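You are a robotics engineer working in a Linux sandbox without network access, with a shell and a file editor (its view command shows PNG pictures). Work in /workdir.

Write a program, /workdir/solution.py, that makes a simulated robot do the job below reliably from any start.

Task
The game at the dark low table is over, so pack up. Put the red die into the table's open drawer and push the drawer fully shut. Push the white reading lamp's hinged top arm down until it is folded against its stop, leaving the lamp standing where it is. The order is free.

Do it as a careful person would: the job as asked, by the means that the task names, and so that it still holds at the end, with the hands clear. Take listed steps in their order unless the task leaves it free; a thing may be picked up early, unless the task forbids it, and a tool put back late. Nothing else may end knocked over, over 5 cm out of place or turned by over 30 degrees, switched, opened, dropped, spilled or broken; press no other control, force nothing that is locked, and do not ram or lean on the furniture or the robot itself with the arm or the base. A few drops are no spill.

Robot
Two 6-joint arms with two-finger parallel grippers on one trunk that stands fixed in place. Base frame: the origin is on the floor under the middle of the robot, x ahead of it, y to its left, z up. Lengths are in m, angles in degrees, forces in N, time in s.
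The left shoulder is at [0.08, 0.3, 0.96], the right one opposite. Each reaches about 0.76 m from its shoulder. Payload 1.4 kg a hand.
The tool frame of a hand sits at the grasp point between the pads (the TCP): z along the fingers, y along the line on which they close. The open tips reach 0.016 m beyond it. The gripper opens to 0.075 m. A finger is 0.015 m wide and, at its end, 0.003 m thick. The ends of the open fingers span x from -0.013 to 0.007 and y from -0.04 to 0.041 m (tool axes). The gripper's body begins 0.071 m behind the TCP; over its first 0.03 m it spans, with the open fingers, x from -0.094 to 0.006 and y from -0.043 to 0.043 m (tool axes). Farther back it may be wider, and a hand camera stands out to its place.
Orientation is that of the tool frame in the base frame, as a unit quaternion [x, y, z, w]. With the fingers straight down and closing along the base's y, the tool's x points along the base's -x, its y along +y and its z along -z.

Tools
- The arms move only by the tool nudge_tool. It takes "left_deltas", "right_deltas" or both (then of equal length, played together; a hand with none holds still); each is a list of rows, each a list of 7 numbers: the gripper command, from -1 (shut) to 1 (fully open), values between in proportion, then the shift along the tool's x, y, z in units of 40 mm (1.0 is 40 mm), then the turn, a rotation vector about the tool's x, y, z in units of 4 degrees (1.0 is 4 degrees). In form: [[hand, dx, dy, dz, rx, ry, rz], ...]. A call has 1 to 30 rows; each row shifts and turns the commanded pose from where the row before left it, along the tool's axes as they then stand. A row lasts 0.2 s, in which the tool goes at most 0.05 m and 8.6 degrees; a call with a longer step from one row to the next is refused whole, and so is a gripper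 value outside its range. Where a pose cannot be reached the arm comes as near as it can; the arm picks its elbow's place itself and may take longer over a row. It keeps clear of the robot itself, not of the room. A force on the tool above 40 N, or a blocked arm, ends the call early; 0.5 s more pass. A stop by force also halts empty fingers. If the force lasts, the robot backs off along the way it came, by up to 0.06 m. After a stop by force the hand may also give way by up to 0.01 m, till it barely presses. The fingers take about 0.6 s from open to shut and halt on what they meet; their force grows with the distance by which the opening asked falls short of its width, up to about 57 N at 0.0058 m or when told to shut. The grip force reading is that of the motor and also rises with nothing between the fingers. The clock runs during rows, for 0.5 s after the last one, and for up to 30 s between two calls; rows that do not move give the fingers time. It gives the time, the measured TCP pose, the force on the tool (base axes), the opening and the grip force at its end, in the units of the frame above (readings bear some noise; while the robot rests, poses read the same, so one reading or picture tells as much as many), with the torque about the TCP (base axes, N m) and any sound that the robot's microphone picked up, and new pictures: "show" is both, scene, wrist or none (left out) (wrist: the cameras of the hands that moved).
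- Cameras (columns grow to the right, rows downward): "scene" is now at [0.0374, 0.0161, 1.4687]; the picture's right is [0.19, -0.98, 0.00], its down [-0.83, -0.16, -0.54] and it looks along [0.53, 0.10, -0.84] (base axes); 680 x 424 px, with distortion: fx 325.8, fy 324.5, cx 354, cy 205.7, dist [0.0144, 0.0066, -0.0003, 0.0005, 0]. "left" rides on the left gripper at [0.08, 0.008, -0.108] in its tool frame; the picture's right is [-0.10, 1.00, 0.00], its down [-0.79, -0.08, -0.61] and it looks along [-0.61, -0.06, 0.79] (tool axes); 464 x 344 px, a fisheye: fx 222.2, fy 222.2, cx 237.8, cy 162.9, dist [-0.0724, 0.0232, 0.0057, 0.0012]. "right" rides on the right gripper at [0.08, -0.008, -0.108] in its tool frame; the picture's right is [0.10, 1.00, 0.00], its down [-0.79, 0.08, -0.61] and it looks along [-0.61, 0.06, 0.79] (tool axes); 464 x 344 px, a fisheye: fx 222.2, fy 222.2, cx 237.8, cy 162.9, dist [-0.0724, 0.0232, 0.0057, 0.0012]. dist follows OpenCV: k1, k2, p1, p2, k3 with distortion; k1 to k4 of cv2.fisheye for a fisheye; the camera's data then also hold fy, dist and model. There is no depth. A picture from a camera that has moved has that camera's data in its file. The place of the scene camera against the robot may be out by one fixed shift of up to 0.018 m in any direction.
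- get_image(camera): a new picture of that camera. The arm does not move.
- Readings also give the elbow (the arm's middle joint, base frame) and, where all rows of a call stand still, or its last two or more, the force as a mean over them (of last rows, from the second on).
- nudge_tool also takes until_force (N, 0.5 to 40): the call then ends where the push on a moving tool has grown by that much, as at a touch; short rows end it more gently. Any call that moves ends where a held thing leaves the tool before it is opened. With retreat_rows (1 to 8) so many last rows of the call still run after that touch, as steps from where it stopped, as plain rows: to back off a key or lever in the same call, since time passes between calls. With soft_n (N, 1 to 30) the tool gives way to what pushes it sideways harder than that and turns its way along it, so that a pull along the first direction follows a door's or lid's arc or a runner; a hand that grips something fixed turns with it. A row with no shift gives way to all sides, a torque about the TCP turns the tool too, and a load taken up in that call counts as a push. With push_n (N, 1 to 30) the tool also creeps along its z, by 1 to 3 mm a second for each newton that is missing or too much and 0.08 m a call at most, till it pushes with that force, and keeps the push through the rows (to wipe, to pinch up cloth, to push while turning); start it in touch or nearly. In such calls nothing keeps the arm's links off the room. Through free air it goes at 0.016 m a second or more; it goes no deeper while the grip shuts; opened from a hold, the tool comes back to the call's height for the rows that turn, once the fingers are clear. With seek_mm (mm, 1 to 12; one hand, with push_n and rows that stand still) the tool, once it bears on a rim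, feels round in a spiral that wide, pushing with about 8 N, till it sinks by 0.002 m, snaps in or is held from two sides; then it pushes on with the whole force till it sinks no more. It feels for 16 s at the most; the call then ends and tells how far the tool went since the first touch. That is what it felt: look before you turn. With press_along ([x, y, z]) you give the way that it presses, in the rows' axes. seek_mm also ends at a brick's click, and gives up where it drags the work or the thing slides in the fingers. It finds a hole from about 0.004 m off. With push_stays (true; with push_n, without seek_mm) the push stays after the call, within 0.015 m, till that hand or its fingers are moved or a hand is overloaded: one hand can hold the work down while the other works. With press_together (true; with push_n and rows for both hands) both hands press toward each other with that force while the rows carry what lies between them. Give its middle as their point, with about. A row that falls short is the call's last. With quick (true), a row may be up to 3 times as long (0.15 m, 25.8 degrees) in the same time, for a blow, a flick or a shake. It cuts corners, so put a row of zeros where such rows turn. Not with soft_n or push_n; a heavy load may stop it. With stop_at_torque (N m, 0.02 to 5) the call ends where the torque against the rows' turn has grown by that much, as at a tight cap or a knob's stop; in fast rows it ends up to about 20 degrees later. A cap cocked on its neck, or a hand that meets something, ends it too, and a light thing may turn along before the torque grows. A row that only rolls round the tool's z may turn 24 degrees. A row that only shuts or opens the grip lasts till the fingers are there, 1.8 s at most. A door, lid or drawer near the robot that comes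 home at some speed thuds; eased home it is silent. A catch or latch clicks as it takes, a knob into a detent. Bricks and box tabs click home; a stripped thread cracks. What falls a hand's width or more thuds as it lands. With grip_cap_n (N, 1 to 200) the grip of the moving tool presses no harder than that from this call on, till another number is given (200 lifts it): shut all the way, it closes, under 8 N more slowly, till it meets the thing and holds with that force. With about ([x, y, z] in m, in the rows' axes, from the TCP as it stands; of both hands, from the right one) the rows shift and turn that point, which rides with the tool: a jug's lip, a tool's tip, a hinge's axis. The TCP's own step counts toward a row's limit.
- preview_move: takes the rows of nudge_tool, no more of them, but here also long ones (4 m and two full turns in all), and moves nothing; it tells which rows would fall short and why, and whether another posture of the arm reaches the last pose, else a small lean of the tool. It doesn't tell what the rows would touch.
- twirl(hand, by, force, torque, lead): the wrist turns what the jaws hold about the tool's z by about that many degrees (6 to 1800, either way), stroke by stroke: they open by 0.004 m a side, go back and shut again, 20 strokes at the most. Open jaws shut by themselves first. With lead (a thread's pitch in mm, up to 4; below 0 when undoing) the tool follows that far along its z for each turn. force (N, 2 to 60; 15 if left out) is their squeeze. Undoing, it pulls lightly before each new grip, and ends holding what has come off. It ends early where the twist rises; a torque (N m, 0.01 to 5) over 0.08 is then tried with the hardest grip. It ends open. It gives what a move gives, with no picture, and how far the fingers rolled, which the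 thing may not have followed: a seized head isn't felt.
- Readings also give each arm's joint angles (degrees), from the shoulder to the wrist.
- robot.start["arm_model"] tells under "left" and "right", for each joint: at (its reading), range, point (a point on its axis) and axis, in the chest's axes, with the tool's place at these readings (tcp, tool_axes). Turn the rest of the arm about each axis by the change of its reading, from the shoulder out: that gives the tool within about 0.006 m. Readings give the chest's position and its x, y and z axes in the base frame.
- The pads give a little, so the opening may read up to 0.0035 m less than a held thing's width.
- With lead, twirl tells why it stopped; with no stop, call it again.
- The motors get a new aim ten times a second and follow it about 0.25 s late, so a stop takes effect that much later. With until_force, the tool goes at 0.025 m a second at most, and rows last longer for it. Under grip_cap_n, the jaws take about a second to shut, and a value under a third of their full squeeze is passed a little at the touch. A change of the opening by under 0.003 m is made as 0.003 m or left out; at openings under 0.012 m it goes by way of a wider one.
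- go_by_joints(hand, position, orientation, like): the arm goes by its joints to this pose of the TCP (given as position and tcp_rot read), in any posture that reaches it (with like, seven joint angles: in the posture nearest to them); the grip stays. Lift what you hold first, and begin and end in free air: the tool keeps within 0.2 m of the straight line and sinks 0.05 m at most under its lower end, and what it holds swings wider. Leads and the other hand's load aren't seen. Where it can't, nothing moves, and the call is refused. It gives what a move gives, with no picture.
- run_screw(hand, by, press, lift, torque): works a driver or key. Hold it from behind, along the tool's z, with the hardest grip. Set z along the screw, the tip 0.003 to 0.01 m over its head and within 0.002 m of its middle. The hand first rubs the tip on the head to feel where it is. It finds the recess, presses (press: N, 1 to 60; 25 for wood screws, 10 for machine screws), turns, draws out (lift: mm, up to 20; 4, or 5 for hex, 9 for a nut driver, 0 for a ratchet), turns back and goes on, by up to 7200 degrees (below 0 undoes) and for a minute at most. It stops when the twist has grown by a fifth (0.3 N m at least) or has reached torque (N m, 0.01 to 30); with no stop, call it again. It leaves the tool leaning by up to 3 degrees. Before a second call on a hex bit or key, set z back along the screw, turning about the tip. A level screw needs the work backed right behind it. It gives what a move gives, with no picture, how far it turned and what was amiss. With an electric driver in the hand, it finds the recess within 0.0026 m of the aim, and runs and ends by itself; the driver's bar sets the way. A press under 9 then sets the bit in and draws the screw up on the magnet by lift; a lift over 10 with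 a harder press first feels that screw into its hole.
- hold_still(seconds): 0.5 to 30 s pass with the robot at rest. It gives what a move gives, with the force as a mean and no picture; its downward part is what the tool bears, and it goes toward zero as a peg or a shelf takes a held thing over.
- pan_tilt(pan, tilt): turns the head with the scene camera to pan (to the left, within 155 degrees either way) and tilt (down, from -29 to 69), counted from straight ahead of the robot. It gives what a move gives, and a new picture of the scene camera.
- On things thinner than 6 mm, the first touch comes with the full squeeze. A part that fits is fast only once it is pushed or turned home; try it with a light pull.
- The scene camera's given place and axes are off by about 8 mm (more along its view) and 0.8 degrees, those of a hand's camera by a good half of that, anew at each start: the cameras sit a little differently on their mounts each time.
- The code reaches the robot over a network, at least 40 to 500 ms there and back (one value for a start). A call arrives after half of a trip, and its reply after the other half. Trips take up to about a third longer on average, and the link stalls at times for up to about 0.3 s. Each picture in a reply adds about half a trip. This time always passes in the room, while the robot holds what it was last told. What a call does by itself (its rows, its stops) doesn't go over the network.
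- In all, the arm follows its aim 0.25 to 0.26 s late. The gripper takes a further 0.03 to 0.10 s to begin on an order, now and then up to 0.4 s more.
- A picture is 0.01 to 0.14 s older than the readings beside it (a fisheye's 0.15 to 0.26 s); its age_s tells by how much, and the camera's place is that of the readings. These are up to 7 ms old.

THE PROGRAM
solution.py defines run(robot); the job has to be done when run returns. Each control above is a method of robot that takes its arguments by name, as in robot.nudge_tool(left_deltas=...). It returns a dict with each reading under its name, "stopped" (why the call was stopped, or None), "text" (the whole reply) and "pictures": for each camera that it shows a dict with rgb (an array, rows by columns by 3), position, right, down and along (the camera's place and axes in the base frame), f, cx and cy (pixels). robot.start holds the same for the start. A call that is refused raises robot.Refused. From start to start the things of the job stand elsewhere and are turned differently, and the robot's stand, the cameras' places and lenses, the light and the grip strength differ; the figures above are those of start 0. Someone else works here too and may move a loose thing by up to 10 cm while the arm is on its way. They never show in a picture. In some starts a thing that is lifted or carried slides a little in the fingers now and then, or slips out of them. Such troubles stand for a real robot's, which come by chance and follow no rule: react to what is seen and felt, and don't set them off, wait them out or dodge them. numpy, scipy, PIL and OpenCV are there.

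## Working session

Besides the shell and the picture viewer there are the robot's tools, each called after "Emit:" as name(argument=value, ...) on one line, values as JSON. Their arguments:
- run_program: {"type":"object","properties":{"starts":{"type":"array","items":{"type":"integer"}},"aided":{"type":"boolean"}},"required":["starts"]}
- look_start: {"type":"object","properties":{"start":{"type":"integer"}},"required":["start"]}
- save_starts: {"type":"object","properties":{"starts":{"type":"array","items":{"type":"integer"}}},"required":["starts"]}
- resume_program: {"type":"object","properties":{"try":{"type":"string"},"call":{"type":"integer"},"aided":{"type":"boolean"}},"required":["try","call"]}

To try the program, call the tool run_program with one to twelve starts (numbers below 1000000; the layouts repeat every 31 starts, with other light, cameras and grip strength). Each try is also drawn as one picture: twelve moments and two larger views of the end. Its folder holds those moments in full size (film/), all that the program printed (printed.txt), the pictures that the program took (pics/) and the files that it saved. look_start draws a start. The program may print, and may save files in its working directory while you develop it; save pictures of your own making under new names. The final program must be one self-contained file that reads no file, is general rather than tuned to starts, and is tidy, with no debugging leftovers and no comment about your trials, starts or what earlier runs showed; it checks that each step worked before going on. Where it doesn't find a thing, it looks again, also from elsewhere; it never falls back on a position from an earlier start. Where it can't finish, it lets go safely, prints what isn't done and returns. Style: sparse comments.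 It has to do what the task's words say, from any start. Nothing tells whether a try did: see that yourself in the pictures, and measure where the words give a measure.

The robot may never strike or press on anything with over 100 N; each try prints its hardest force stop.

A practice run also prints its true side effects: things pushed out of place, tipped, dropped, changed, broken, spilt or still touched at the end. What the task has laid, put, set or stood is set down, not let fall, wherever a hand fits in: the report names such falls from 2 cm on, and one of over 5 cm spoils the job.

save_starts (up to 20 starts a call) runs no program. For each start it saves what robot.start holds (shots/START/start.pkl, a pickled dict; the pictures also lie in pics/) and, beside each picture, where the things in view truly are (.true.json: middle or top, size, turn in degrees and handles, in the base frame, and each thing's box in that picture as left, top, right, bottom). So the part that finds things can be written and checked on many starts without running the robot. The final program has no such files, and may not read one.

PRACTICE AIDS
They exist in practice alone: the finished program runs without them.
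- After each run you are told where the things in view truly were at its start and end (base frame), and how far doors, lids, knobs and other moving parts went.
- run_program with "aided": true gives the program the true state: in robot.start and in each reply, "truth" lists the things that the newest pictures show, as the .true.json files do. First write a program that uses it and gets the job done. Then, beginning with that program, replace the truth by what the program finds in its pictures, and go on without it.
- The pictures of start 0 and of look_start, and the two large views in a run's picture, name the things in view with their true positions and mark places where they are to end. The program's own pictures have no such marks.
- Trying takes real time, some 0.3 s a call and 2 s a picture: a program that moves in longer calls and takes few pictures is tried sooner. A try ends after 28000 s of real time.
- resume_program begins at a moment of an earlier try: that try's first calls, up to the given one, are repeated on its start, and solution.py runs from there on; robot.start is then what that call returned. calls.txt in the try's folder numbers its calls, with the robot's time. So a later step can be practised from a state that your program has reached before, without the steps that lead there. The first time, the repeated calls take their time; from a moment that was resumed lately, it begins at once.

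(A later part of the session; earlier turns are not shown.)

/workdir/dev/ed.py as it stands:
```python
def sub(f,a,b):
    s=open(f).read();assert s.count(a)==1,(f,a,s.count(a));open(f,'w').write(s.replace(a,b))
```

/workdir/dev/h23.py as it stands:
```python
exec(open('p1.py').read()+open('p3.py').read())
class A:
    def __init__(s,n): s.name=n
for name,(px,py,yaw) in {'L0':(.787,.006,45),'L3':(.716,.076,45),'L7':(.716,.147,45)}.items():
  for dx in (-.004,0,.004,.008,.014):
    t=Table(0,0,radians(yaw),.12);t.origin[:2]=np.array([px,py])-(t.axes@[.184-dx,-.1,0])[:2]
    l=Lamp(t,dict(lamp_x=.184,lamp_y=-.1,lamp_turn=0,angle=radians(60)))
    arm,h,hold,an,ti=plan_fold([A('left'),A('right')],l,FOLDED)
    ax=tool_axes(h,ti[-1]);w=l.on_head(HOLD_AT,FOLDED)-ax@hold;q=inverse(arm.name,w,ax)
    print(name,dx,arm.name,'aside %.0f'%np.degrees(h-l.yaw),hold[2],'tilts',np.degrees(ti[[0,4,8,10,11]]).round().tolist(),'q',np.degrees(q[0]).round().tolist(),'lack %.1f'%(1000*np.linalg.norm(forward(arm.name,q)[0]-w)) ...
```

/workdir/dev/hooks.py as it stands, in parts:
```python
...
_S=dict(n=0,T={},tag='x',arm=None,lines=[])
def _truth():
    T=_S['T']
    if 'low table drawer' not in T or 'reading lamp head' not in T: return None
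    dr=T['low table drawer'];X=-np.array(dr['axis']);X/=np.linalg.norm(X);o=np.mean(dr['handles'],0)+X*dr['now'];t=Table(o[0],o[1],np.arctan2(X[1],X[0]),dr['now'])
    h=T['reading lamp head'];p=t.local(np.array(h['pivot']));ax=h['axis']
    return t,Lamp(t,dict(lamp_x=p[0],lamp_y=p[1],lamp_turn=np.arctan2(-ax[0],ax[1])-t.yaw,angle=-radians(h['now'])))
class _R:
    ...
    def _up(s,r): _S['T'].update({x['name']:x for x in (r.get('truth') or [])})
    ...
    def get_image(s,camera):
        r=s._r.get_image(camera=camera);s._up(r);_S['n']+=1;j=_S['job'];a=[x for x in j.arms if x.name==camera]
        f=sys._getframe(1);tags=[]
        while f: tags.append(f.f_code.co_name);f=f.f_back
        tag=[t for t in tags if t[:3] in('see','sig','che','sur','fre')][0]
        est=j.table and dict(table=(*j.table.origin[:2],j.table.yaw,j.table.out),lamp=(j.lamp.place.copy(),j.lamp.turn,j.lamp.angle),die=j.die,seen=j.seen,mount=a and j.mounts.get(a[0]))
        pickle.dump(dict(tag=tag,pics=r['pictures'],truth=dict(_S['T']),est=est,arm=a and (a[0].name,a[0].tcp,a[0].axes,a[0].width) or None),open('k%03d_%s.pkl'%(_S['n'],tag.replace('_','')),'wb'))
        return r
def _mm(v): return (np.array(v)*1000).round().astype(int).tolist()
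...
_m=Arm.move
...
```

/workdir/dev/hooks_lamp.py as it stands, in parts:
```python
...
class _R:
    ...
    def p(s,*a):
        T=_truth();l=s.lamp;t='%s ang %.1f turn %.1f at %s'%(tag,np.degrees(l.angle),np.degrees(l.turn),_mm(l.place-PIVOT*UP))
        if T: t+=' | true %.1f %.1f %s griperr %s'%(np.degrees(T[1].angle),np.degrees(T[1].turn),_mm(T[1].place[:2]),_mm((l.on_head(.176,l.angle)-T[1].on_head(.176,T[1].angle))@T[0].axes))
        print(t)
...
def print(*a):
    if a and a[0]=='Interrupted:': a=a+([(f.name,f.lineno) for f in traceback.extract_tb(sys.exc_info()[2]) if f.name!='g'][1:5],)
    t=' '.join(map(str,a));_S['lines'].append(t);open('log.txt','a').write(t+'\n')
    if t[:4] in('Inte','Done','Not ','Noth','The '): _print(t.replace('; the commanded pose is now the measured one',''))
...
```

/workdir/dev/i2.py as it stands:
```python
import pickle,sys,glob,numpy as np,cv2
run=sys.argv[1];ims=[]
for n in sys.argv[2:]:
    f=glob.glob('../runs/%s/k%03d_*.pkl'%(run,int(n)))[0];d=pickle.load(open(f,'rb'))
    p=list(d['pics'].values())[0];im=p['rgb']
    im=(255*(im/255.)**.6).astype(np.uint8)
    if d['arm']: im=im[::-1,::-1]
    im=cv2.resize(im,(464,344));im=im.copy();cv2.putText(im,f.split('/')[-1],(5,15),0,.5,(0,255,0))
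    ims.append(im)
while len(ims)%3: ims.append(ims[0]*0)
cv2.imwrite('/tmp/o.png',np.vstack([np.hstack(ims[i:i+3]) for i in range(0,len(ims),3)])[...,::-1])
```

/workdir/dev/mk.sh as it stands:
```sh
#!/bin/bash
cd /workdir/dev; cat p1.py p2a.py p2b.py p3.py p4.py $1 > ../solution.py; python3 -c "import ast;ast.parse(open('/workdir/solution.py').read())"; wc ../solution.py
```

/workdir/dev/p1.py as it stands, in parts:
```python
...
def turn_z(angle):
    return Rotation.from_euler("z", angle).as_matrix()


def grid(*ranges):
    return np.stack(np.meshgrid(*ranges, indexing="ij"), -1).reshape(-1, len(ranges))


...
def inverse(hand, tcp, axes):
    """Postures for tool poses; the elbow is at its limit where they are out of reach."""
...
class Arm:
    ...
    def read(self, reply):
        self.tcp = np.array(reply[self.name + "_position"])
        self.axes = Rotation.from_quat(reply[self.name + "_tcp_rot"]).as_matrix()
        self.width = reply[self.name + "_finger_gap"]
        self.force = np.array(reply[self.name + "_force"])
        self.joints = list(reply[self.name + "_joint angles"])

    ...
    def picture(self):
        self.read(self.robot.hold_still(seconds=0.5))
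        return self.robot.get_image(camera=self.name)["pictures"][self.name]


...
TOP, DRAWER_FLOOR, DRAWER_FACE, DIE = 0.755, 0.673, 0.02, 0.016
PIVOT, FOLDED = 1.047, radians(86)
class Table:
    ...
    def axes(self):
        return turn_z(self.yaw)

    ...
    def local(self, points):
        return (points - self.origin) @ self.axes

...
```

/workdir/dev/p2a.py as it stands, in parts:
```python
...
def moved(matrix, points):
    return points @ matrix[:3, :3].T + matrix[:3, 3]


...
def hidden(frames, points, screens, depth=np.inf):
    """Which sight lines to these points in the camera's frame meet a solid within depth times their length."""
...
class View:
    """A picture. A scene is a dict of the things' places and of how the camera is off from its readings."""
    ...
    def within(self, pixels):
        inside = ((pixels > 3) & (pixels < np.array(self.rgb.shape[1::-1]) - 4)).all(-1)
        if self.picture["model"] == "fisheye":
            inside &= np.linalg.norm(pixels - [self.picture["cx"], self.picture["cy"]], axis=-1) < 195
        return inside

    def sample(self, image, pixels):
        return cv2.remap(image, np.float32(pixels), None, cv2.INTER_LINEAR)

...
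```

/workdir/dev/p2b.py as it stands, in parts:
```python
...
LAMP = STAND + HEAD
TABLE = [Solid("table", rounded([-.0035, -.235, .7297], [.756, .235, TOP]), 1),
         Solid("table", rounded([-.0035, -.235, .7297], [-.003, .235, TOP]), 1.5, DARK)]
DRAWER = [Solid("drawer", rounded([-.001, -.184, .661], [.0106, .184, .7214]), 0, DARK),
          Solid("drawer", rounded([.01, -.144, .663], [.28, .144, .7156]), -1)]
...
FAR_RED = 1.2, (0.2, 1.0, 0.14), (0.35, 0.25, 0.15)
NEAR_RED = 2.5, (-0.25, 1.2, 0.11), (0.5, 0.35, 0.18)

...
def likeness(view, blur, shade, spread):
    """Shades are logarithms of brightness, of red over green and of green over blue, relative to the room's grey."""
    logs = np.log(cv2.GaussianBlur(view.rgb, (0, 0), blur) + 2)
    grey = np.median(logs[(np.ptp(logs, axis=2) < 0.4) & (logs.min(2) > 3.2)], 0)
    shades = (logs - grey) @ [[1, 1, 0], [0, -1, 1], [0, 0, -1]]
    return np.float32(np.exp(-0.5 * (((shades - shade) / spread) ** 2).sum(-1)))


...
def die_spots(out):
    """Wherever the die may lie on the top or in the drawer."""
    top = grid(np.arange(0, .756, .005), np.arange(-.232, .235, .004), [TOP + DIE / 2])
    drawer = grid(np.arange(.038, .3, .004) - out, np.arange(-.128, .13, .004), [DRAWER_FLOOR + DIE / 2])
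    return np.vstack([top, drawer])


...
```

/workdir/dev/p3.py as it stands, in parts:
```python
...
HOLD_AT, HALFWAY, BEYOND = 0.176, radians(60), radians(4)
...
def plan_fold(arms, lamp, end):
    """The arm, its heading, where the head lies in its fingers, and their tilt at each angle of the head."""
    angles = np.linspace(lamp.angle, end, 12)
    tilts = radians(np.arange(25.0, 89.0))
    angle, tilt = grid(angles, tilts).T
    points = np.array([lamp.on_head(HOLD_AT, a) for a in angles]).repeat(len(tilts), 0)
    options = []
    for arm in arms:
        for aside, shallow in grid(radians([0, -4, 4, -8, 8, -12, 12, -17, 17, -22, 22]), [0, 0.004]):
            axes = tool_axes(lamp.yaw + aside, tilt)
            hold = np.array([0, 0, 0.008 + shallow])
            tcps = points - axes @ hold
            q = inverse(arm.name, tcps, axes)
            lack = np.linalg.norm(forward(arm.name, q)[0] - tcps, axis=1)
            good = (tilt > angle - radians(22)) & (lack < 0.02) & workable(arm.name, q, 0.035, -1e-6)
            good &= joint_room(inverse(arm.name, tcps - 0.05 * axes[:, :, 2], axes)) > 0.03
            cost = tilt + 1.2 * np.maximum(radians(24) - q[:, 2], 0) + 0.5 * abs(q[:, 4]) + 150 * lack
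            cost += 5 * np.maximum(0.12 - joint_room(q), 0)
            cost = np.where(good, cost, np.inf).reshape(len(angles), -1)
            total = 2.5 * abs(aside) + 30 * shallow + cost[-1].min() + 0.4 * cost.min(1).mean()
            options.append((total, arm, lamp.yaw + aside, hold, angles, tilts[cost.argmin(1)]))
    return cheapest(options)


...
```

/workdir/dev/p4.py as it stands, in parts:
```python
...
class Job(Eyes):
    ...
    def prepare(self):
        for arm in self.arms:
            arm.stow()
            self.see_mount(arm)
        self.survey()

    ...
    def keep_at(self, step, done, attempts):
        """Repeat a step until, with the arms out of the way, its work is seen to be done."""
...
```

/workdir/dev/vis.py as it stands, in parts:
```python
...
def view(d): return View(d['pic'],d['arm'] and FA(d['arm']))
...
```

View /tmp/o.png

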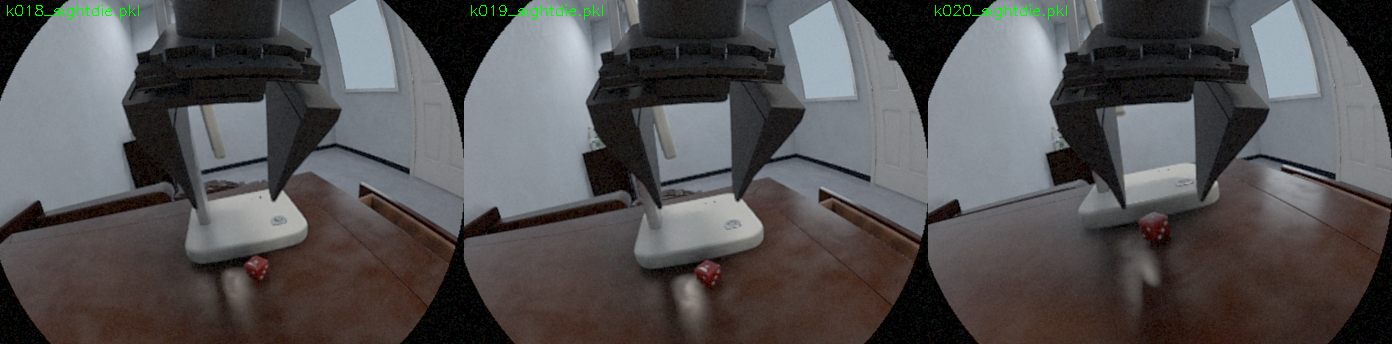

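```bash
cd /workdir/dev; cat > lib.py <<'E'
import pickle,sys,glob,numpy as np,cv2
exec(open('/workdir/dev/p1.py').read()+open('/workdir/dev/p2a.py').read()+open('/workdir/dev/p2b.py').read()+open('/workdir/dev/p3.py').read())
class FA:
    def __init__(s,a): s.name,s.tcp,s.axes,s.width=a
def load(f):
    d=pickle.load(open(f,'rb'));d['pic']=list(d['pics'].values())[0];d['view']=View(d['pic'],d['arm'] and FA(d['arm']));return d
def est(d):
    e=d['est'];x,y,yaw,out=e['table'];p,turn,ang=e['lamp']
    return {**dict(x=x,y=y,yaw=yaw,out=out,lamp_x=p[0],lamp_y=p[1],lamp_turn=turn,angle=ang),**(e['mount'] or {})}
def mm(v): return (np.array(v)*1000).round().astype(int).tolist()
def shades(view,blur):
    logs=np.log(cv2.GaussianBlur(view.rgb,(0,0),blur)+2)
    grey=np.median(logs[(np.ptp(logs,axis=2)<0.4)&(logs.min(2)>3.2)],0)
    return (logs-grey)@[[1,1,0],[0,-1,1],[0,0,-1]]
def scores(view,colour,scene,spots):
    frames, red = view.frames(scene), likeness(view, *colour)
    seen = moved(frames["table"], spots)
    pixels, size = view.pixels(seen)[:, None], view.picture["f"] * DIE / np.linalg.norm(seen, axis=1)
    ring = size[:, None, None] * turn_z(radians(np.arange(0, 360, 30)))[:, :2, 0]
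    a,b=view.sample(red, pixels + 0.25 * ring).mean(1),np.quantile(view.sample(red, pixels + 1.2 * ring), .7, 1)
    ok=view.within(pixels[:, 0]) & ~hidden(frames, seen, TABLE + LAMP + DRAWER[:1], 1)
    return a,b,ok,pixels[:,0],ring
E
cat > i3.py <<'E'
exec(open('lib.py').read())
rows=[]
for f in sorted(glob.glob('../runs/04[12]_*/k*_sightdie.pkl')):
    d=load(f);v=d['view'];around=np.arange(-.036,.0361,.003)
    spots=d['est']['die']+grid(around,around,[-.006,0,.006])
    a,b,ok,px,ring=scores(v,NEAR_RED,est(d),spots);i=((a-b)*ok).argmax()
    S=np.float32(shades(v,2.5));inn=v.sample(S,(px[i]+.25*ring[i])[None])[0].mean(0);out=np.median(v.sample(S,(px[i]+1.2*ring[i])[None])[0],0)
    near=abs(spots-d['est']['die']).max(1)<.0091
    rows.append(((a-b)[i],f[8:25],a[i],b[i],((a-b)*ok)[near].max(),inn.round(2),out.round(2),mm(spots[i]-d['est']['die']),int(v.rgb.mean())))
rows.sort(key=lambda r:r[0])
for r in rows[:34]+rows[34::10]: print('%.2f %s in %.2f out %.2f near %.2f %s %s %s %d'%r)
print(len(rows))
E
python3 i3.py
```

```text
0.02 041_start131/k013 in 0.07 out 0.05 near 0.00 [-0.73  0.51  0.24] [-0.88  0.54  0.28] [24, 21, -6] 39
0.02 042_start178/k013 in 0.06 out 0.04 near -0.01 [-0.66  0.52  0.3 ] [-0.64  0.48  0.28] [-21, -15, 6] 42
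0.03 042_start169/k014 in 0.06 out 0.03 near 0.03 [-0.88  0.69  0.35] [-0.2   0.26  0.26] [-36, -36, -6] 42
0.03 042_start158/k014 in 0.09 out 0.06 near 0.02 [-0.57  0.54  0.26] [-0.68  0.65  0.4 ] [-33, 36, 6] 47
0.04 042_start164/k014 in 0.10 out 0.06 near 0.03 [-0.67  0.58  0.27] [-0.8   0.68  0.38] [-12, -12, 0] 38
0.08 041_start139/k014 in 0.17 out 0.08 near 0.03 [-0.71  0.69  0.29] [-0.58  0.65  0.3 ] [-24, 36, 6] 27
0.23 042_start158/k032 in 0.23 out 0.01 near 0.20 [-0.94  1.11  0.06] [-1.09  0.14  0.09] [9, 15, 6] 47
0.24 041_start132/k015 in 0.32 out 0.07 near -0.00 [-0.51  0.86  0.26] [-0.8   0.63  0.22] [-36, -21, 0] 40
0.25 042_start158/k020 in 0.25 out 0.00 near 0.20 [-0.92  1.03  0.08] [-1.08  0.14  0.09] [6, 15, 6] 47
0.25 042_start158/k050 in 0.26 out 0.01 near 0.21 [-0.98  1.14  0.08] [-1.04  0.16  0.1 ] [6, 15, 6] 49
0.26 042_start158/k026 in 0.26 out 0.01 near 0.23 [-0.96  1.15  0.07] [-1.02  0.16  0.09] [6, 15, 6] 46
0.27 042_start158/k044 in 0.28 out 0.01 near 0.24 [-0.91  1.08  0.08] [-1.03  0.15  0.09] [6, 15, 6] 54
0.30 042_start158/k038 in 0.30 out 0.01 near 0.26 [-0.89  1.07  0.07] [-1.06  0.15  0.08] [6, 15, 6] 52
0.41 042_start172/k016 in 0.43 out 0.02 near 0.41 [-0.67  0.93  0.09] [-0.77  0.21  0.07] [3, -3, 0] 40
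0.45 042_start157/k016 in 0.45 out 0.00 near 0.42 [-0.67  0.94  0.12] [-0.39  0.07  0.03] [15, -12, -6] 51
0.47 041_start146/k018 in 0.48 out 0.00 near 0.47 [-0.66  1.28  0.09] [-0.8   0.05  0.01] [9, -3, 0] 39
0.48 041_start146/k017 in 0.49 out 0.01 near 0.48 [-0.76  1.25  0.1 ] [-0.86  0.09  0.02] [0, 3, 0] 32
0.49 042_start164/k022 in 0.50 out 0.02 near 0.49 [-0.6   0.97  0.13] [-1.19  0.32  0.16] [6, -9, -6] 41
0.49 042_start178/k020 in 0.50 out 0.01 near 0.49 [-0.56  1.    0.08] [-0.96  0.2   0.06] [3, -9, -6] 47
0.50 041_start151/k016 in 0.54 out 0.04 near 0.50 [-0.48  0.92  0.04] [-1.33  0.46  0.13] [-6, -9, 6] 50
0.51 041_start146/k015 in 0.59 out 0.08 near 0.51 [0.03 1.   0.14] [-0.89  0.54  0.28] [-3, -3, 0] 42
0.54 042_start158/k049 in 0.56 out 0.01 near 0.54 [-0.51  1.01  0.07] [-1.01  0.26  0.14] [-6, 6, 0] 52
0.55 042_start172/k015 in 0.58 out 0.04 near 0.55 [-0.57  1.05  0.13] [-1.    0.34  0.12] [-3, -3, 0] 44
0.57 042_start158/k025 in 0.58 out 0.01 near 0.57 [-0.54  1.03  0.09] [-1.01  0.29  0.13] [-6, 6, 0] 49
0.57 042_start169/k021 in 0.58 out 0.01 near 0.57 [-0.46  1.03  0.08] [-0.87  0.22  0.04] [0, -3, 0] 38
0.57 042_start169/k022 in 0.58 out 0.01 near 0.57 [-0.51  1.    0.06] [-0.73  0.17  0.03] [0, 3, 0] 40
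0.57 041_start130/k014 in 0.66 out 0.09 near 0.57 [-0.04  1.33  0.17] [-0.51  0.52  0.25] [-3, -3, 0] 49
0.57 042_start167/k016 in 0.59 out 0.02 near 0.57 [-0.4   1.27  0.1 ] [-0.87  0.24  0.1 ] [0, 3, 0] 38
0.58 041_start151/k015 in 0.65 out 0.07 near 0.58 [-0.32  0.94  0.04] [-1.07  0.55  0.21] [0, 6, -6] 46
0.59 041_start139/k019 in 0.66 out 0.07 near 0.59 [-0.04  0.97  0.1 ] [-0.78  0.64  0.31] [3, 0, 0] 30
0.59 042_start178/k019 in 0.60 out 0.01 near 0.59 [-0.52  1.05  0.09] [-1.09  0.34  0.16] [6, 0, -6] 47
0.61 041_start130/k015 in 0.66 out 0.06 near 0.61 [-0.15  1.25  0.16] [-0.39  0.37  0.13] [0, 9, -6] 43
0.61 042_start158/k037 in 0.62 out 0.02 near 0.61 [-0.37  1.01  0.09] [-0.99  0.26  0.14] [-6, 6, 0] 55
0.61 042_start158/k043 in 0.63 out 0.02 near 0.61 [-0.5   1.05  0.09] [-1.02  0.23  0.13] [-6, 6, 0] 47
0.61 042_start158/k019 in 0.63 out 0.02 near 0.61 [-0.51  1.14  0.08] [-1.    0.21  0.14] [-6, 6, 0] 50
0.64 041_start132/k022 in 0.64 out 0.01 near 0.64 [-0.37  1.04  0.06] [-1.45  0.48  0.15] [3, -3, -6] 38
0.66 042_start174/k014 in 0.69 out 0.03 near 0.66 [-0.    1.04  0.1 ] [-1.15  0.47  0.27] [9, -3, 0] 40
0.69 041_start150/k014 in 0.77 out 0.08 near 0.69 [-0.07  1.08  0.06] [-0.67  0.56  0.27] [0, -6, 0] 40
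0.70 042_start158/k042 in 0.72 out 0.02 near 0.24 [-0.41  1.02  0.12] [-0.96  0.48  0.19] [-24, -9, -6] 51
0.72 042_start167/k013 in 0.78 out 0.06 near 0.69 [-0.08  1.15  0.13] [-0.88  0.64  0.34] [-18, 3, 6] 35
0.73 041_start132/k014 in 0.82 out 0.09 near 0.73 [-0.1   1.21  0.14] [-0.7   0.58  0.28] [-9, 0, 6] 36
0.76 041_start142/k015 in 0.78 out 0.02 near 0.76 [-0.3   1.08  0.13] [-0.99  0.52  0.3 ] [3, 3, 0] 49
0.77 042_start160/k015 in 0.79 out 0.02 near 0.77 [-0.16  1.06  0.13] [-1.27  0.52  0.25] [0, 0, -6] 39
0.81 041_start125/k014 in 0.85 out 0.03 near 0.81 [-0.1   1.16  0.14] [-1.06  0.59  0.3 ] [-9, 0, -6] 45
0.85 042_start172/k013 in 0.91 out 0.07 near 0.85 [-0.18  1.12  0.1 ] [-0.97  0.59  0.25] [12, 6, -6] 42
138
```

```bash
cd /workdir/dev; cat > i4.py <<'E'
exec(open('lib.py').read())
sets=[NEAR_RED,(2.5,(-.35,1.15,.1),(.9,.3,.18)),(2.5,(-.35,1.12,.09),(1.,.27,.16)),(2.5,(-.35,1.15,.09),(1.2,.3,.15)),(2.,(-.35,1.2,.1),(1.,.32,.16))]
R=[];names=[]
for f in sorted(glob.glob('../runs/04[12]_*/k*_sightdie.pkl')):
    d=load(f);v=d['view'];around=np.arange(-.036,.0361,.003)
    spots=d['est']['die']+grid(around,around,[-.006,0,.006]);r=[]
    for c in sets:
        a,b,ok,px,ring=scores(v,c,est(d),spots);r.append(((a-b)*ok).max())
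    R.append(r);names.append(f[8:25])
R=np.array(R)
for j in range(len(sets)): print(j,np.sort(R[:,j])[:22].round(2).tolist())
o=np.argsort(R[:,2]);print([names[i] for i in o[:12]])
# far
sets=[FAR_RED,(1.2,(.1,1.,.14),(.5,.25,.15)),(1.2,(.1,1.,.12),(.6,.25,.15))]
R=[];R2=[];names=[];sh=[]
for f in sorted(glob.glob('../runs/04[12]_*/k*_seedie.pkl')):
    d=load(f);v=d['view'];spots=die_spots(d['est']['table'][3]);r=[];r2=[]
    for c in sets:
        a,b,ok,px,ring=scores(v,c,d['est']['seen'],spots);s=(a-b)*ok;i=s.argmax();r.append(s[i]);r2.append(s[np.linalg.norm(px-px[i],axis=1)>10].max())
        if c is FAR_RED: sh.append(v.sample(np.float32(shades(v,1.2)),(px[i]+.25*ring[i])[None])[0].mean(0))
    R.append(r);R2.append(r2);names.append(f[8:25])
R=np.array(R);R2=np.array(R2)
for j in range(len(sets)): print(j,'true',np.sort(R[:,j])[:12].round(2).tolist(),'false',np.sort(R2[:,j])[-6:].round(2).tolist())
print(np.quantile(sh,[0,.1,.5,.9,1],axis=0).round(2),len(R))
E
python3 i4.py
```

```text
0 [0.019999999552965164, 0.019999999552965164, 0.029999999329447746, 0.029999999329447746, 0.03999999910593033, 0.07999999821186066, 0.23000000417232513, 0.23999999463558197, 0.25, 0.25, 0.25999999046325684, 0.27000001072883606, 0.30000001192092896, 0.4099999964237213, 0.44999998807907104, 0.4699999988079071, 0.47999998927116394, 0.49000000953674316, 0.49000000953674316, 0.5, 0.5099999904632568, 0.5400000214576721]
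1 [0.019999999552965164, 0.029999999329447746, 0.03999999910593033, 0.03999999910593033, 0.05000000074505806, 0.11999999731779099, 0.25, 0.5299999713897705, 0.5299999713897705, 0.5299999713897705, 0.5299999713897705, 0.5400000214576721, 0.550000011920929, 0.5600000023841858, 0.5699999928474426, 0.5799999833106995, 0.6000000238418579, 0.6000000238418579, 0.6000000238418579, 0.6200000047683716, 0.6200000047683716, 0.6200000047683716]
2 [0.019999999552965164, 0.029999999329447746, 0.029999999329447746, 0.029999999329447746, 0.03999999910593033, 0.11999999731779099, 0.2199999988079071, 0.5299999713897705, 0.5299999713897705, 0.5400000214576721, 0.550000011920929, 0.550000011920929, 0.550000011920929, 0.5699999928474426, 0.5799999833106995, 0.5799999833106995, 0.6100000143051147, 0.6100000143051147, 0.6100000143051147, 0.6200000047683716, 0.6200000047683716, 0.6299999952316284]
3 [0.029999999329447746, 0.029999999329447746, 0.029999999329447746, 0.029999999329447746, 0.05000000074505806, 0.12999999523162842, 0.25, 0.550000011920929, 0.5799999833106995, 0.5799999833106995, 0.5899999737739563, 0.5899999737739563, 0.5899999737739563, 0.6000000238418579, 0.6000000238418579, 0.6000000238418579, 0.6100000143051147, 0.6200000047683716, 0.6200000047683716, 0.6200000047683716, 0.6200000047683716, 0.6299999952316284]
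4 [0.029999999329447746, 0.029999999329447746, 0.029999999329447746, 0.03999999910593033, 0.03999999910593033, 0.10999999940395355, 0.23999999463558197, 0.49000000953674316, 0.49000000953674316, 0.5, 0.5099999904632568, 0.5099999904632568, 0.5199999809265137, 0.5199999809265137, 0.5400000214576721, 0.5600000023841858, 0.5600000023841858, 0.5699999928474426, 0.5699999928474426, 0.5699999928474426, 0.5799999833106995, 0.5899999737739563]
['042_start158/k014', '042_start164/k014', '042_start178/k013', '041_start131/k013', '042_start169/k014', '041_start139/k014', '041_start132/k015', '041_start146/k018', '042_start158/k026', '042_start158/k050', '042_start158/k044', '042_start158/k020']
0 true [0.4699999988079071, 0.5899999737739563, 0.6700000166893005, 0.699999988079071, 0.699999988079071, 0.699999988079071, 0.7099999785423279, 0.7200000286102295, 0.7200000286102295, 0.7300000190734863, 0.7400000095367432, 0.7400000095367432] false [0.17000000178813934, 0.17000000178813934, 0.17000000178813934, 0.18000000715255737, 0.1899999976158142, 0.25999999046325684]
1 true [0.5299999713897705, 0.5899999737739563, 0.6499999761581421, 0.6899999976158142, 0.7099999785423279, 0.7200000286102295, 0.7200000286102295, 0.7200000286102295, 0.7300000190734863, 0.7300000190734863, 0.7300000190734863, 0.7400000095367432] false [0.20999999344348907, 0.20999999344348907, 0.2199999988079071, 0.2199999988079071, 0.23999999463558197, 0.2800000011920929]
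2 true [0.4699999988079071, 0.550000011920929, 0.6399999856948853, 0.6399999856948853, 0.6600000262260437, 0.6700000166893005, 0.6700000166893005, 0.6700000166893005, 0.6899999976158142, 0.6899999976158142, 0.6899999976158142, 0.6899999976158142] false [0.1899999976158142, 0.1899999976158142, 0.20000000298023224, 0.20000000298023224, 0.23000000417232513, 0.25]
[[-0.01  0.8   0.13]
 [ 0.14  0.88  0.14]
 [ 0.2   0.95  0.17]
 [ 0.28  1.07  0.23]
 [ 0.33  1.12  0.27]] 62
```

```bash
cd /workdir/runs; cut -c1-150 042_start167/log.txt | head -16; awk '$2>80' 042_start167/fold.txt; grep -n -i -B4 -A2 blocked 042_start167/calls.txt | cut -c1-260 | tail -14
```

```text
table [515, 11] out 121  home False
see ang -0.2 turn 0.0 at [184, -101, 0]
sight ang -0.5 turn 0.0 at [184, -101, -9]
sight ang -0.2 turn -0.1 at [184, -101, -10]
 pushed to 62.4 hinge 1.39 lag 84
see ang 62.0 turn -0.0 at [184, -100, -10]
sight ang 63.1 turn -1.0 at [184, -100, -8]
 stop: lag before 79 asked 83 step 11 dq [1.0, -12.0, -14.0, 12.0, -1.0, 1.0] rot 11 F [ 5.8  2.5 -0.3]
 stop: lag before 88 asked 68 step 21 dq [1.0, -7.0, -7.0, 10.0, 0.0, 1.0] rot 10 F [4.  0.8 0. ]
 stop: lag before 36 asked 59 step 24 dq [1.0, -3.0, 1.0, 4.0, 1.0, 1.0] rot 8 F [ 5.   2.1 -1. ]
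 pushed to 90.6 hinge 1.51 lag 0
 stop: lag before 11 asked 50 step 50 dq [-1.0, 22.0, 41.0, -21.0, 1.0, -0.0] rot 2 F [-2.8 -1.3 -0.1]
Interrupted: back_off stopped in row 9 (right hand): the arm was blocked; the commanded pose is now the measured one [('back_off', 986), ('_move', 129
see ang 87.6 turn -1.9 at [181, -103, -8]
die [45, -12, 763]  
table [513, 9] out 121  home False
now 82.6 tq 1.21 load [6.0, -8.0] asked 80 [-12, 16, -78] after 79 J [76, 37, -2] w 33 r 179 F [-10.0, 2.0, 8.0] None 
now 86.0 tq 1.24 load [6.0, -8.0] asked 82 [-12, 17, -80] after 70 J [87, 18, 6] w 33 r 194 F [6.0, -2.0, -0.0] None BLOCK
now 89.4 tq 1.27 load [7.0, -8.0] asked 73 [-25, 17, -66] after 87 J [81, 28, -1] w 33 r 178 F [-12.0, 2.0, 6.0] None 
now 89.6 tq 1.26 load [7.0, -7.0] asked 68 [-15, 17, -64] after 51 J [87, 18, 6] w 33 r 196 F [3.0, -2.0, 0.0] None BLOCK
now 89.1 tq 1.39 load [7.0, -8.0] asked 58 [-19, 17, -52] after 79 J [80, 30, -2] w 33 r 174 F [-7.0, 1.0, 7.0] None 
now 89.8 tq 1.35 load [7.0, -6.0] asked 63 [-12, 18, -60] after 35 J [86, 19, 6] w 33 r 202 F [3.0, -3.0, 3.0] None 
now 88.6 tq 1.52 load [8.0, -8.0] asked 59 [-16, 18, -54] after 86 J [85, 20, 2] w 33 r 176 F [5.0, -2.0, -1.0] None BLOCK
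```

```bash
cd /workdir/dev; cat > hooks_d.py <<'E'

_m2=Arm.move
def _move2(s,*a,**k):
    f=sys._getframe(1)
    if f.f_code.co_name!='turn_head' or f.f_locals['now']<radians(80): return _m(s,*a,**k)
    L=f.f_locals;l=L['lamp'];end='BLOCK';R=s.robot._r;o=R.nudge_tool;txt=[]
    def nt(**kw):
        r=o(**kw);txt.append(r['text'][:330]);return r
    s.robot.nudge_tool=nt
    try: _m(s,*a,**k);end=''
    finally:
        del s.robot.nudge_tool
        q=inverse(s.name,a[0],a[1])[0];out='now %.1f cmd %s %s\n'%(np.degrees(L['now']),np.degrees(q).round().tolist(),end)
        for i in range(2):
            out+='   q %s J %s r %d lag %d F %s'%(np.degrees(inverse(s.name,s.tcp,s.axes)[0]).round().tolist(),np.round(s.joints).astype(int).tolist(),1000*np.linalg.norm(s.tcp+s.axes@L['hold']-l.pivot),1000*np.linalg.norm(a[0]-s.tcp),s.force.round().tolist())
            r=R.get_image(camera='scene');s.robot._up(r);T=_truth()
            out+=' true %.1f %s\n'%(np.degrees(T[1].angle),_mm(T[0].local(np.array(_S['T']['reading lamp head']['pivot']))-[.184,-.1,PIVOT]))
            s.read(R.hold_still(seconds=.5))
        _S['w']=_S.get('w',0)+1
        cv2.imwrite('w%02d.png'%_S['w'],R.get_image(camera=s.name)['pictures'][s.name]['rgb'][::-1,::-1,::-1])
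        open('diag.txt','a').write(out);open('txt.txt','a').write(str(txt)+'\n')
Arm.move=_move2
def run(robot):
    j=Job(_R(robot));j.prepare();j.keep_at(j.fold_lamp,j.lamp_folded,2)
E
./mk.sh "hooks.py hooks_d.py"
```

```text
 1345  7819 67744 ../solution.py
```

Emit:
run_program(starts=[167], aided=true)

```text
start 167: the program ran to its end; ended at 188 s after 169 calls; force stops 0; side effects: none; picture: runs/043_start167/film.png
truly, at the start (base frame, m): dice middle [0.546, 0.035, 0.763], turned -64.0 degrees; inside of the low table drawer top [0.553, 0.055, 0.673], turned -45.0 degrees; low table drawer middle [0.53, 0.032, 0.683], slid to 0.12 (shut 0.0, open 0.22); reading lamp head middle [0.651, 0.012, 1.047], turned to -0.0 degrees (shut -86.0, open 0.0); coaster middle [0.475, 0.062, 0.676], turned -45.0 degrees; reading lamp key middle [0.645, 0.052, 0.776], slid to -0.0 (shut 0.0, open 0.001); reading lamp middle [0.693, 0.054, 0.905], turned -45.0 degrees; low table middle [0.778, 0.28, 0.632], turned -45.0 degrees
truly, at the end (base frame, m): dice middle [0.546, 0.035, 0.763], turned -64.0 degrees; low table drawer middle [0.53, 0.032, 0.683], slid to 0.12 (shut 0.0, open 0.22); reading lamp head middle [0.704, 0.066, 0.962], turned to -85.9 degrees (shut -86.0, open 0.0)
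truly, parts that move: low table drawer slides from 0 (shut) to 220 (open) mm: 120 at the start, 120 to 120 on the way, 120 at the end; reading lamp head turns from -86 (shut) to 0 (open) degrees: -0 at the start, -85.9 to -0 on the way, -85.9 at the end; reading lamp key slides from 0 (shut) to 1 (open) mm: -0 at the start, -0 to -0 on the way, -0 at the end
```

```bash
cd /workdir/runs/043_start167; cat diag.txt; cut -c1-330 txt.txt | head -4; python3 -c "
import cv2,glob,numpy as np
ims=[cv2.imread(f)[60:300,110:350] for f in sorted(glob.glob('w*.png'))][:10]
ims=[(255*(i/255.)**.6).astype(np.uint8) for i in ims]
while len(ims)%5: ims.append(ims[0]*0)
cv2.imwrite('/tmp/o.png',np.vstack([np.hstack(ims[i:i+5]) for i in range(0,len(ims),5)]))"
```

```text
now 80.4 cmd [26.0, 11.0, 26.0, 16.0, 18.0, -6.0] 
   q [26.0, 14.0, 24.0, 12.0, 18.0, -8.0] J [26, 76, 0, 37, -1, 72, -8] r 184 lag 77 F [-2.0, -3.0, 8.0] true 80.6 [0, 1, 0]
   q [26.0, 14.0, 24.0, 12.0, 18.0, -8.0] J [26, 76, 0, 37, -1, 72, -8] r 184 lag 77 F [-3.0, -3.0, 8.0] true 80.6 [0, 1, 0]
now 83.6 cmd [27.0, 5.0, 16.0, 20.0, 18.0, -6.0] BLOCK
   q [26.0, 9.0, 14.0, 14.0, 18.0, -7.0] J [26, 82, 0, 26, 2, 72, -7] r 181 lag 90 F [10.0, 4.0, -0.0] true 83.1 [4, 0, 0]
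   q [26.0, 8.0, 13.0, 15.0, 18.0, -7.0] J [26, 82, 0, 26, 1, 72, -7] r 180 lag 92 F [10.0, 4.0, -0.0] true 83.1 [4, 0, 0]
now 87.6 cmd [27.0, 6.0, 16.0, 19.0, 18.0, -6.0] 
   q [26.0, 9.0, 15.0, 14.0, 18.0, -7.0] J [26, 81, 0, 29, 0, 73, -7] r 183 lag 68 F [-2.0, -4.0, 6.0] true 83.3 [3, 1, 0]
   q [26.0, 9.0, 16.0, 14.0, 18.0, -7.0] J [26, 81, 0, 29, 0, 73, -7] r 183 lag 67 F [-4.0, -4.0, 5.0] true 83.3 [3, 1, 0]
now 87.2 cmd [27.0, 2.0, 8.0, 23.0, 17.0, -6.0] 
   q [26.0, 7.0, 10.0, 17.0, 17.0, -7.0] J [26, 84, 0, 23, 3, 73, -7] r 183 lag 70 F [0.0, -3.0, 5.0] true 83.4 [4, 1, 0]
   q [26.0, 7.0, 10.0, 16.0, 17.0, -7.0] J [26, 84, 0, 23, 3, 73, -7] r 182 lag 70 F [2.0, -2.0, 6.0] true 83.5 [4, 1, 0]
now 88.2 cmd [27.0, 1.0, 8.0, 23.0, 17.0, -6.0] BLOCK
   q [26.0, 5.0, 7.0, 17.0, 17.0, -7.0] J [26, 85, 0, 20, 3, 73, -6] r 183 lag 79 F [6.0, 3.0, 0.0] true 84.0 [1, 1, 0]
   q [26.0, 5.0, 8.0, 15.0, 17.0, -7.0] J [26, 85, 0, 20, 2, 73, -6] r 181 lag 82 F [5.0, 2.0, 0.0] true 84.1 [1, 1, 0]
now 89.3 cmd [27.0, 2.0, 8.0, 22.0, 18.0, -6.0] 
   q [26.0, 6.0, 9.0, 16.0, 17.0, -7.0] J [26, 85, 0, 21, 3, 73, -7] r 183 lag 66 F [-4.0, -4.0, 5.0] true 84.1 [1, 1, 0]
   q [26.0, 6.0, 8.0, 16.0, 17.0, -7.0] J [26, 85, 0, 21, 3, 73, -7] r 183 lag 66 F [0.0, -3.0, 5.0] true 84.1 [1, 1, 0]
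now 88.9 cmd [27.0, 2.0, 8.0, 22.0, 17.0, -6.0] 
   q [26.0, 6.0, 8.0, 16.0, 17.0, -7.0] J [26, 85, 0, 20, 3, 73, -7] r 183 lag 67 F [-1.0, -3.0, 5.0] true 84.1 [1, 1, 0]
   q [26.0, 6.0, 8.0, 16.0, 17.0, -7.0] J [26, 85, 0, 20, 3, 73, -7] r 183 lag 67 F [-1.0, -2.0, 5.0] true 84.2 [1, 1, 0]
now 89.0 cmd [27.0, 2.0, 8.0, 22.0, 17.0, -6.0] 
   q [26.0, 6.0, 10.0, 15.0, 17.0, -7.0] J [26, 84, 0, 22, 2, 73, -6] r 180 lag 75 F [3.0, -1.0, 5.0] true 84.2 [1, 1, 0]
   q [26.0, 6.0, 10.0, 15.0, 17.0, -7.0] J [26, 84, 0, 22, 2, 73, -6] r 183 lag 72 F [-3.0, -4.0, 5.0] true 84.3 [1, 1, 0]
now 88.9 cmd [27.0, 2.0, 8.0, 21.0, 18.0, -6.0] 
   q [26.0, 7.0, 11.0, 13.0, 16.0, -6.0] J [26, 84, 0, 23, 1, 74, -6] r 180 lag 66 F [-7.0, -7.0, 4.0] true 84.6 [-1, 0, 0]
   q [26.0, 6.0, 10.0, 14.0, 16.0, -6.0] J [26, 84, 0, 23, 1, 74, -6] r 183 lag 62 F [-7.0, -7.0, 5.0] true 84.7 [-1, 0, 0]
now 89.3 cmd [27.0, 2.0, 8.0, 21.0, 17.0, -6.0] 
   q [26.0, 5.0, 8.0, 16.0, 16.0, -6.0] J [26, 85, 0, 20, 3, 74, -6] r 183 lag 66 F [1.0, -3.0, 5.0] true 84.7 [1, 1, 0]
   q [26.0, 6.0, 9.0, 16.0, 16.0, -6.0] J [26, 85, 0, 21, 3, 74, -6] r 183 lag 66 F [2.0, -1.0, 5.0] true 84.8 [1, 1, 0]
now 89.3 cmd [27.0, 2.0, 8.0, 21.0, 17.0, -6.0] 
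   q [26.0, 6.0, 9.0, 15.0, 16.0, -6.0] J [26, 85, 0, 21, 2, 74, -6] r 182 lag 70 F [3.0, -2.0, 4.0] true 84.9 [1, 0, 0]
   q [26.0, 6.0, 9.0, 15.0, 16.0, -6.0] J [26, 85, 0, 21, 2, 74, -6] r 183 lag 70 F [2.0, -2.0, 5.0] true 84.9 [1, 1, 0]
now 89.4 cmd [28.0, 1.0, 8.0, 21.0, 17.0, -6.0] 
   q [26.0, 5.0, 8.0, 16.0, 16.0, -6.0] J [26, 86, 0, 20, 3, 74, -6] r 184 lag 72 F [0.0, -4.0, 5.0] true 85.0 [2, 0, 0]
   q [26.0, 5.0, 8.0, 15.0, 16.0, -6.0] J [26, 85, 0, 20, 3, 74, -6] r 183 lag 73 F [3.0, -1.0, 5.0] true 85.0 [1, 1, 0]
now 89.4 cmd [28.0, 2.0, 8.0, 20.0, 18.0, -6.0] 
   q [26.0, 6.0, 10.0, 14.0, 16.0, -6.0] J [26, 85, 0, 22, 2, 74, -6] r 183 lag 64 F [4.0, -2.0, 4.0] true 85.2 [1, 0, 0]
   q [26.0, 6.0, 10.0, 14.0, 16.0, -6.0] J [26, 85, 0, 22, 2, 74, -6] r 183 lag 63 F [2.0, -2.0, 4.0] true 85.2 [1, 0, 0]
now 89.6 cmd [28.0, 2.0, 8.0, 20.0, 17.0, -6.0] 
   q [26.0, 6.0, 10.0, 14.0, 16.0, -6.0] J [26, 85, 0, 22, 1, 74, -6] r 183 lag 66 F [3.0, -2.0, 5.0] true 85.2 [1, 0, 0]
   q [26.0, 6.0, 10.0, 14.0, 16.0, -6.0] J [26, 85, 0, 22, 1, 74, -6] r 183 lag 66 F [-0.0, -3.0, 5.0] true 85.3 [1, 0, 0]
now 89.6 cmd [28.0, 1.0, 8.0, 20.0, 17.0, -6.0] 
   q [26.0, 4.0, 7.0, 16.0, 16.0, -6.0] J [26, 87, 0, 18, 4, 74, -6] r 193 lag 59 F [4.0, -3.0, 2.0] true 85.7 [2, 0, 0]
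   q [26.0, 4.0, 7.0, 15.0, 16.0, -6.0] J [26, 87, 0, 18, 3, 74, -6] r 183 lag 70 F [3.0, -1.0, 5.0] true 85.8 [1, 1, 0]
['t: 109.1\nleft_position: [0.1982, 0.4963, 0.9805]\nleft_tcp_rot: [-0.461, 0.887, 0.003, 0.001]\nleft_force: [-0.3, -0.3, -0.3]\nleft_torque: [0.01, -0.02, 0.0]\nleft_finger_gap: 0.0751\nleft_grasp_force: 0.1\nleft_joint angles: [-54.8, 2.4, 0.0, 102.1, 75.3, 90.2, 0.1]\nleft_elbow: [0.0781, 0.325, 1.2241]\nright_position: [0.6
['t: 114.0\nleft_position: [0.1982, 0.4966, 0.9803]\nleft_tcp_rot: [-0.461, 0.887, 0.003, 0.001]\nleft_force: [-0.5, 1.4, -0.2]\nleft_torque: [0.05, -0.05, 0.03]\nleft_finger_gap: 0.0751\nleft_grasp_force: 0.0\nleft_joint angles: [-54.7, 2.3, 0.0, 102.1, 75.3, 90.2, 0.2]\nleft_elbow: [0.0781, 0.325, 1.2241]\nright_position: [0.7
['t: 119.2\nleft_position: [0.1982, 0.4965, 0.9803]\nleft_tcp_rot: [-0.461, 0.887, 0.003, 0.001]\nleft_force: [0.7, -0.4, -0.6]\nleft_torque: [-0.03, 0.02, -0.03]\nleft_finger_gap: 0.0751\nleft_grasp_force: 0.1\nleft_joint angles: [-54.7, 2.3, 0.0, 102.1, 75.3, 90.2, 0.2]\nleft_elbow: [0.0781, 0.325, 1.2241]\nright_position: [0.
['t: 123.6\nleft_position: [0.1982, 0.4965, 0.9803]\nleft_tcp_rot: [-0.461, 0.887, 0.003, 0.001]\nleft_force: [-0.3, -0.1, -0.1]\nleft_torque: [0.0, 0.01, -0.03]\nleft_finger_gap: 0.0751\nleft_grasp_force: 0.0\nleft_joint angles: [-54.7, 2.3, 0.0, 102.1, 75.3, 90.2, 0.2]\nleft_elbow: [0.0781, 0.325, 1.2241]\nright_position: [0.7
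```

View /tmp/o.png

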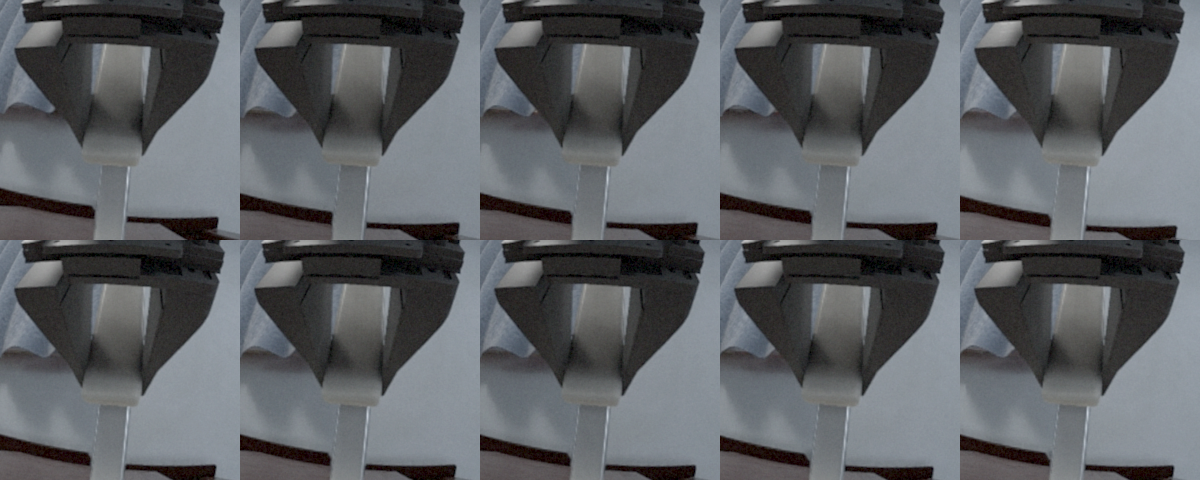

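```bash
cd /workdir/dev; cat > e3.py <<'E'
from ed import sub
sub('p2b.py','NEAR_RED = 2.5, (-0.25, 1.2, 0.11), (0.5, 0.35, 0.18)','NEAR_RED = 2.5, (-0.35, 1.15, 0.09), (1.1, 0.3, 0.16)')
sub('p3.py','angles = np.linspace(lamp.angle, end, 12)','angles = np.r_[np.linspace(lamp.angle, end, 11), end + BEYOND + radians(2)]')
sub('p3.py','(lack < 0.02)','(lack < 0.04)')
sub('p3.py','cost[-1].min() + 0.4 * cost.min(1).mean()','cost[-2].min() + 0.4 * cost.min(1).mean()')
E
python3 e3.py; sed -i 's/ti\[\[0,4,8,10,11\]\]/ti[[0,4,8,9,10,11]]/; s/ti\[-1\]/ti[-2]/' h23.py; python3 h23.py; sed -n '/^def plan_fold/,/^def fold_loads/p' p3.py
```

```text
L0 -0.004 right aside -12 0.012 tilts [59.0, 67.0, 78.0, 83.0, 87.0, 88.0] q [19.0, 6.0, 20.0, -11.0, 14.0, -1.0] lack 0.0 clear 14
L0 0 right aside -12 0.012 tilts [60.0, 68.0, 80.0, 86.0, 88.0, 88.0] q [19.0, 3.0, 15.0, -10.0, 14.0, -0.0] lack 0.0 clear 12
L0 0.004 right aside -17 0.012 tilts [61.0, 68.0, 81.0, 87.0, 88.0, 88.0] q [21.0, 3.0, 14.0, -9.0, 7.0, -0.0] lack 0.0 clear 12
L0 0.008 right aside -22 0.012 tilts [61.0, 69.0, 83.0, 87.0, 88.0, 88.0] q [23.0, -1.0, 7.0, -6.0, 0.0, -0.0] lack 0.0 clear 12
L0 0.014 right aside -22 0.012 tilts [63.0, 71.0, 87.0, 88.0, 88.0, 88.0] q [23.0, -1.0, 6.0, -5.0, 0.0, -0.0] lack 5.2 clear 12
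L3 -0.004 right aside 0 0.008 tilts [51.0, 58.0, 67.0, 69.0, 72.0, 82.0] q [26.0, 15.0, 23.0, 11.0, 18.0, -6.0] lack 0.0 clear 51
L3 0 right aside 0 0.008 tilts [52.0, 59.0, 68.0, 71.0, 74.0, 86.0] q [26.0, 14.0, 24.0, 7.0, 19.0, -6.0] lack 0.0 clear 46
L3 0.004 right aside 0 0.008 tilts [53.0, 60.0, 69.0, 73.0, 76.0, 87.0] q [26.0, 13.0, 24.0, 4.0, 19.0, -5.0] lack 0.0 clear 41
L3 0.008 right aside 0 0.008 tilts [54.0, 61.0, 71.0, 74.0, 78.0, 88.0] q [26.0, 12.0, 24.0, 1.0, 19.0, -4.0] lack 0.0 clear 36
L3 0.014 right aside 0 0.008 tilts [56.0, 63.0, 73.0, 77.0, 82.0, 88.0] q [26.0, 10.0, 24.0, -5.0, 19.0, -3.0] lack 0.0 clear 26
L7 -0.004 right aside 0 0.012 tilts [59.0, 67.0, 80.0, 86.0, 88.0, 88.0] q [31.0, 3.0, 14.0, -9.0, 14.0, -1.0] lack 0.0 clear 12
L7 0 left aside -12 0.008 tilts [63.0, 63.0, 66.0, 66.0, 67.0, 71.0] q [-25.0, 19.0, 24.0, 34.0, 51.0, -32.0] lack 0.0 clear 64
L7 0.004 left aside -12 0.008 tilts [63.0, 64.0, 66.0, 67.0, 68.0, 71.0] q [-24.0, 19.0, 25.0, 31.0, 51.0, -30.0] lack 0.0 clear 61
L7 0.008 left aside -12 0.008 tilts [63.0, 64.0, 66.0, 67.0, 68.0, 71.0] q [-24.0, 19.0, 24.0, 31.0, 51.0, -30.0] lack 0.0 clear 61
L7 0.014 left aside -12 0.008 tilts [63.0, 64.0, 67.0, 68.0, 69.0, 71.0] q [-24.0, 18.0, 25.0, 29.0, 51.0, -28.0] lack 0.0 clear 59
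def plan_fold(arms, lamp, end):
    """The arm, its heading, where the head lies in its fingers, and their tilt at each angle of the head."""
    angles = np.r_[np.linspace(lamp.angle, end, 11), end + BEYOND + radians(2)]
    tilts = radians(np.arange(25.0, 89.0))
    angle, tilt = grid(angles, tilts).T
    points = np.array([lamp.on_head(HOLD_AT, a) for a in angles]).repeat(len(tilts), 0)
    options = []
    for arm in arms:
        for aside, shallow in grid(radians([0, -4, 4, -8, 8, -12, 12, -17, 17, -22, 22]), [0, 0.004]):
            axes = tool_axes(lamp.yaw + aside, tilt)
            hold = np.array([0, 0, 0.008 + shallow])
            tcps = points - axes @ hold
            q = inverse(arm.name, tcps, axes)
            lack = np.linalg.norm(forward(arm.name, q)[0] - tcps, axis=1)
            good = (tilt > angle - radians(22)) & (lack < 0.04) & workable(arm.name, q, 0.035, -1e-6)
            good &= joint_room(inverse(arm.name, tcps - 0.05 * axes[:, :, 2], axes)) > 0.03
            cost = tilt + 1.2 * np.maximum(radians(24) - q[:, 2], 0) + 0.5 * abs(q[:, 4]) + 150 * lack
            cost += 5 * np.maximum(0.12 - joint_room(q), 0)
            cost = np.where(good, cost, np.inf).reshape(len(angles), -1)
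            total = 2.5 * abs(aside) + 30 * shallow + cost[-2].min() + 0.4 * cost.min(1).mean()
            options.append((total, arm, lamp.yaw + aside, hold, angles, tilts[cost.argmin(1)]))
    return cheapest(options)


def fold_loads(lamp, angle, torque):
```

```bash
cd /workdir/dev; ./mk.sh hooks.py; cat > summ.sh <<'E'
#!/bin/bash
cd /workdir/runs; for d in $1_start*; do echo "$d: $(grep -c BLOCK $d/fold.txt)B $(grep -E 'pushed' $d/log.txt | awk '{printf "%s/%s ",$3,$5}') see $(grep '^see' $d/log.txt | awk '{printf "%s ",$3}')| $(grep -E '^die|grip' $d/log.txt | grep -v tcp | sed 's/die //; s/ //g' | tr '\n' ' ')"; done
E
chmod +x summ.sh
```

```text
 1321  7768 66385 ../solution.py
```

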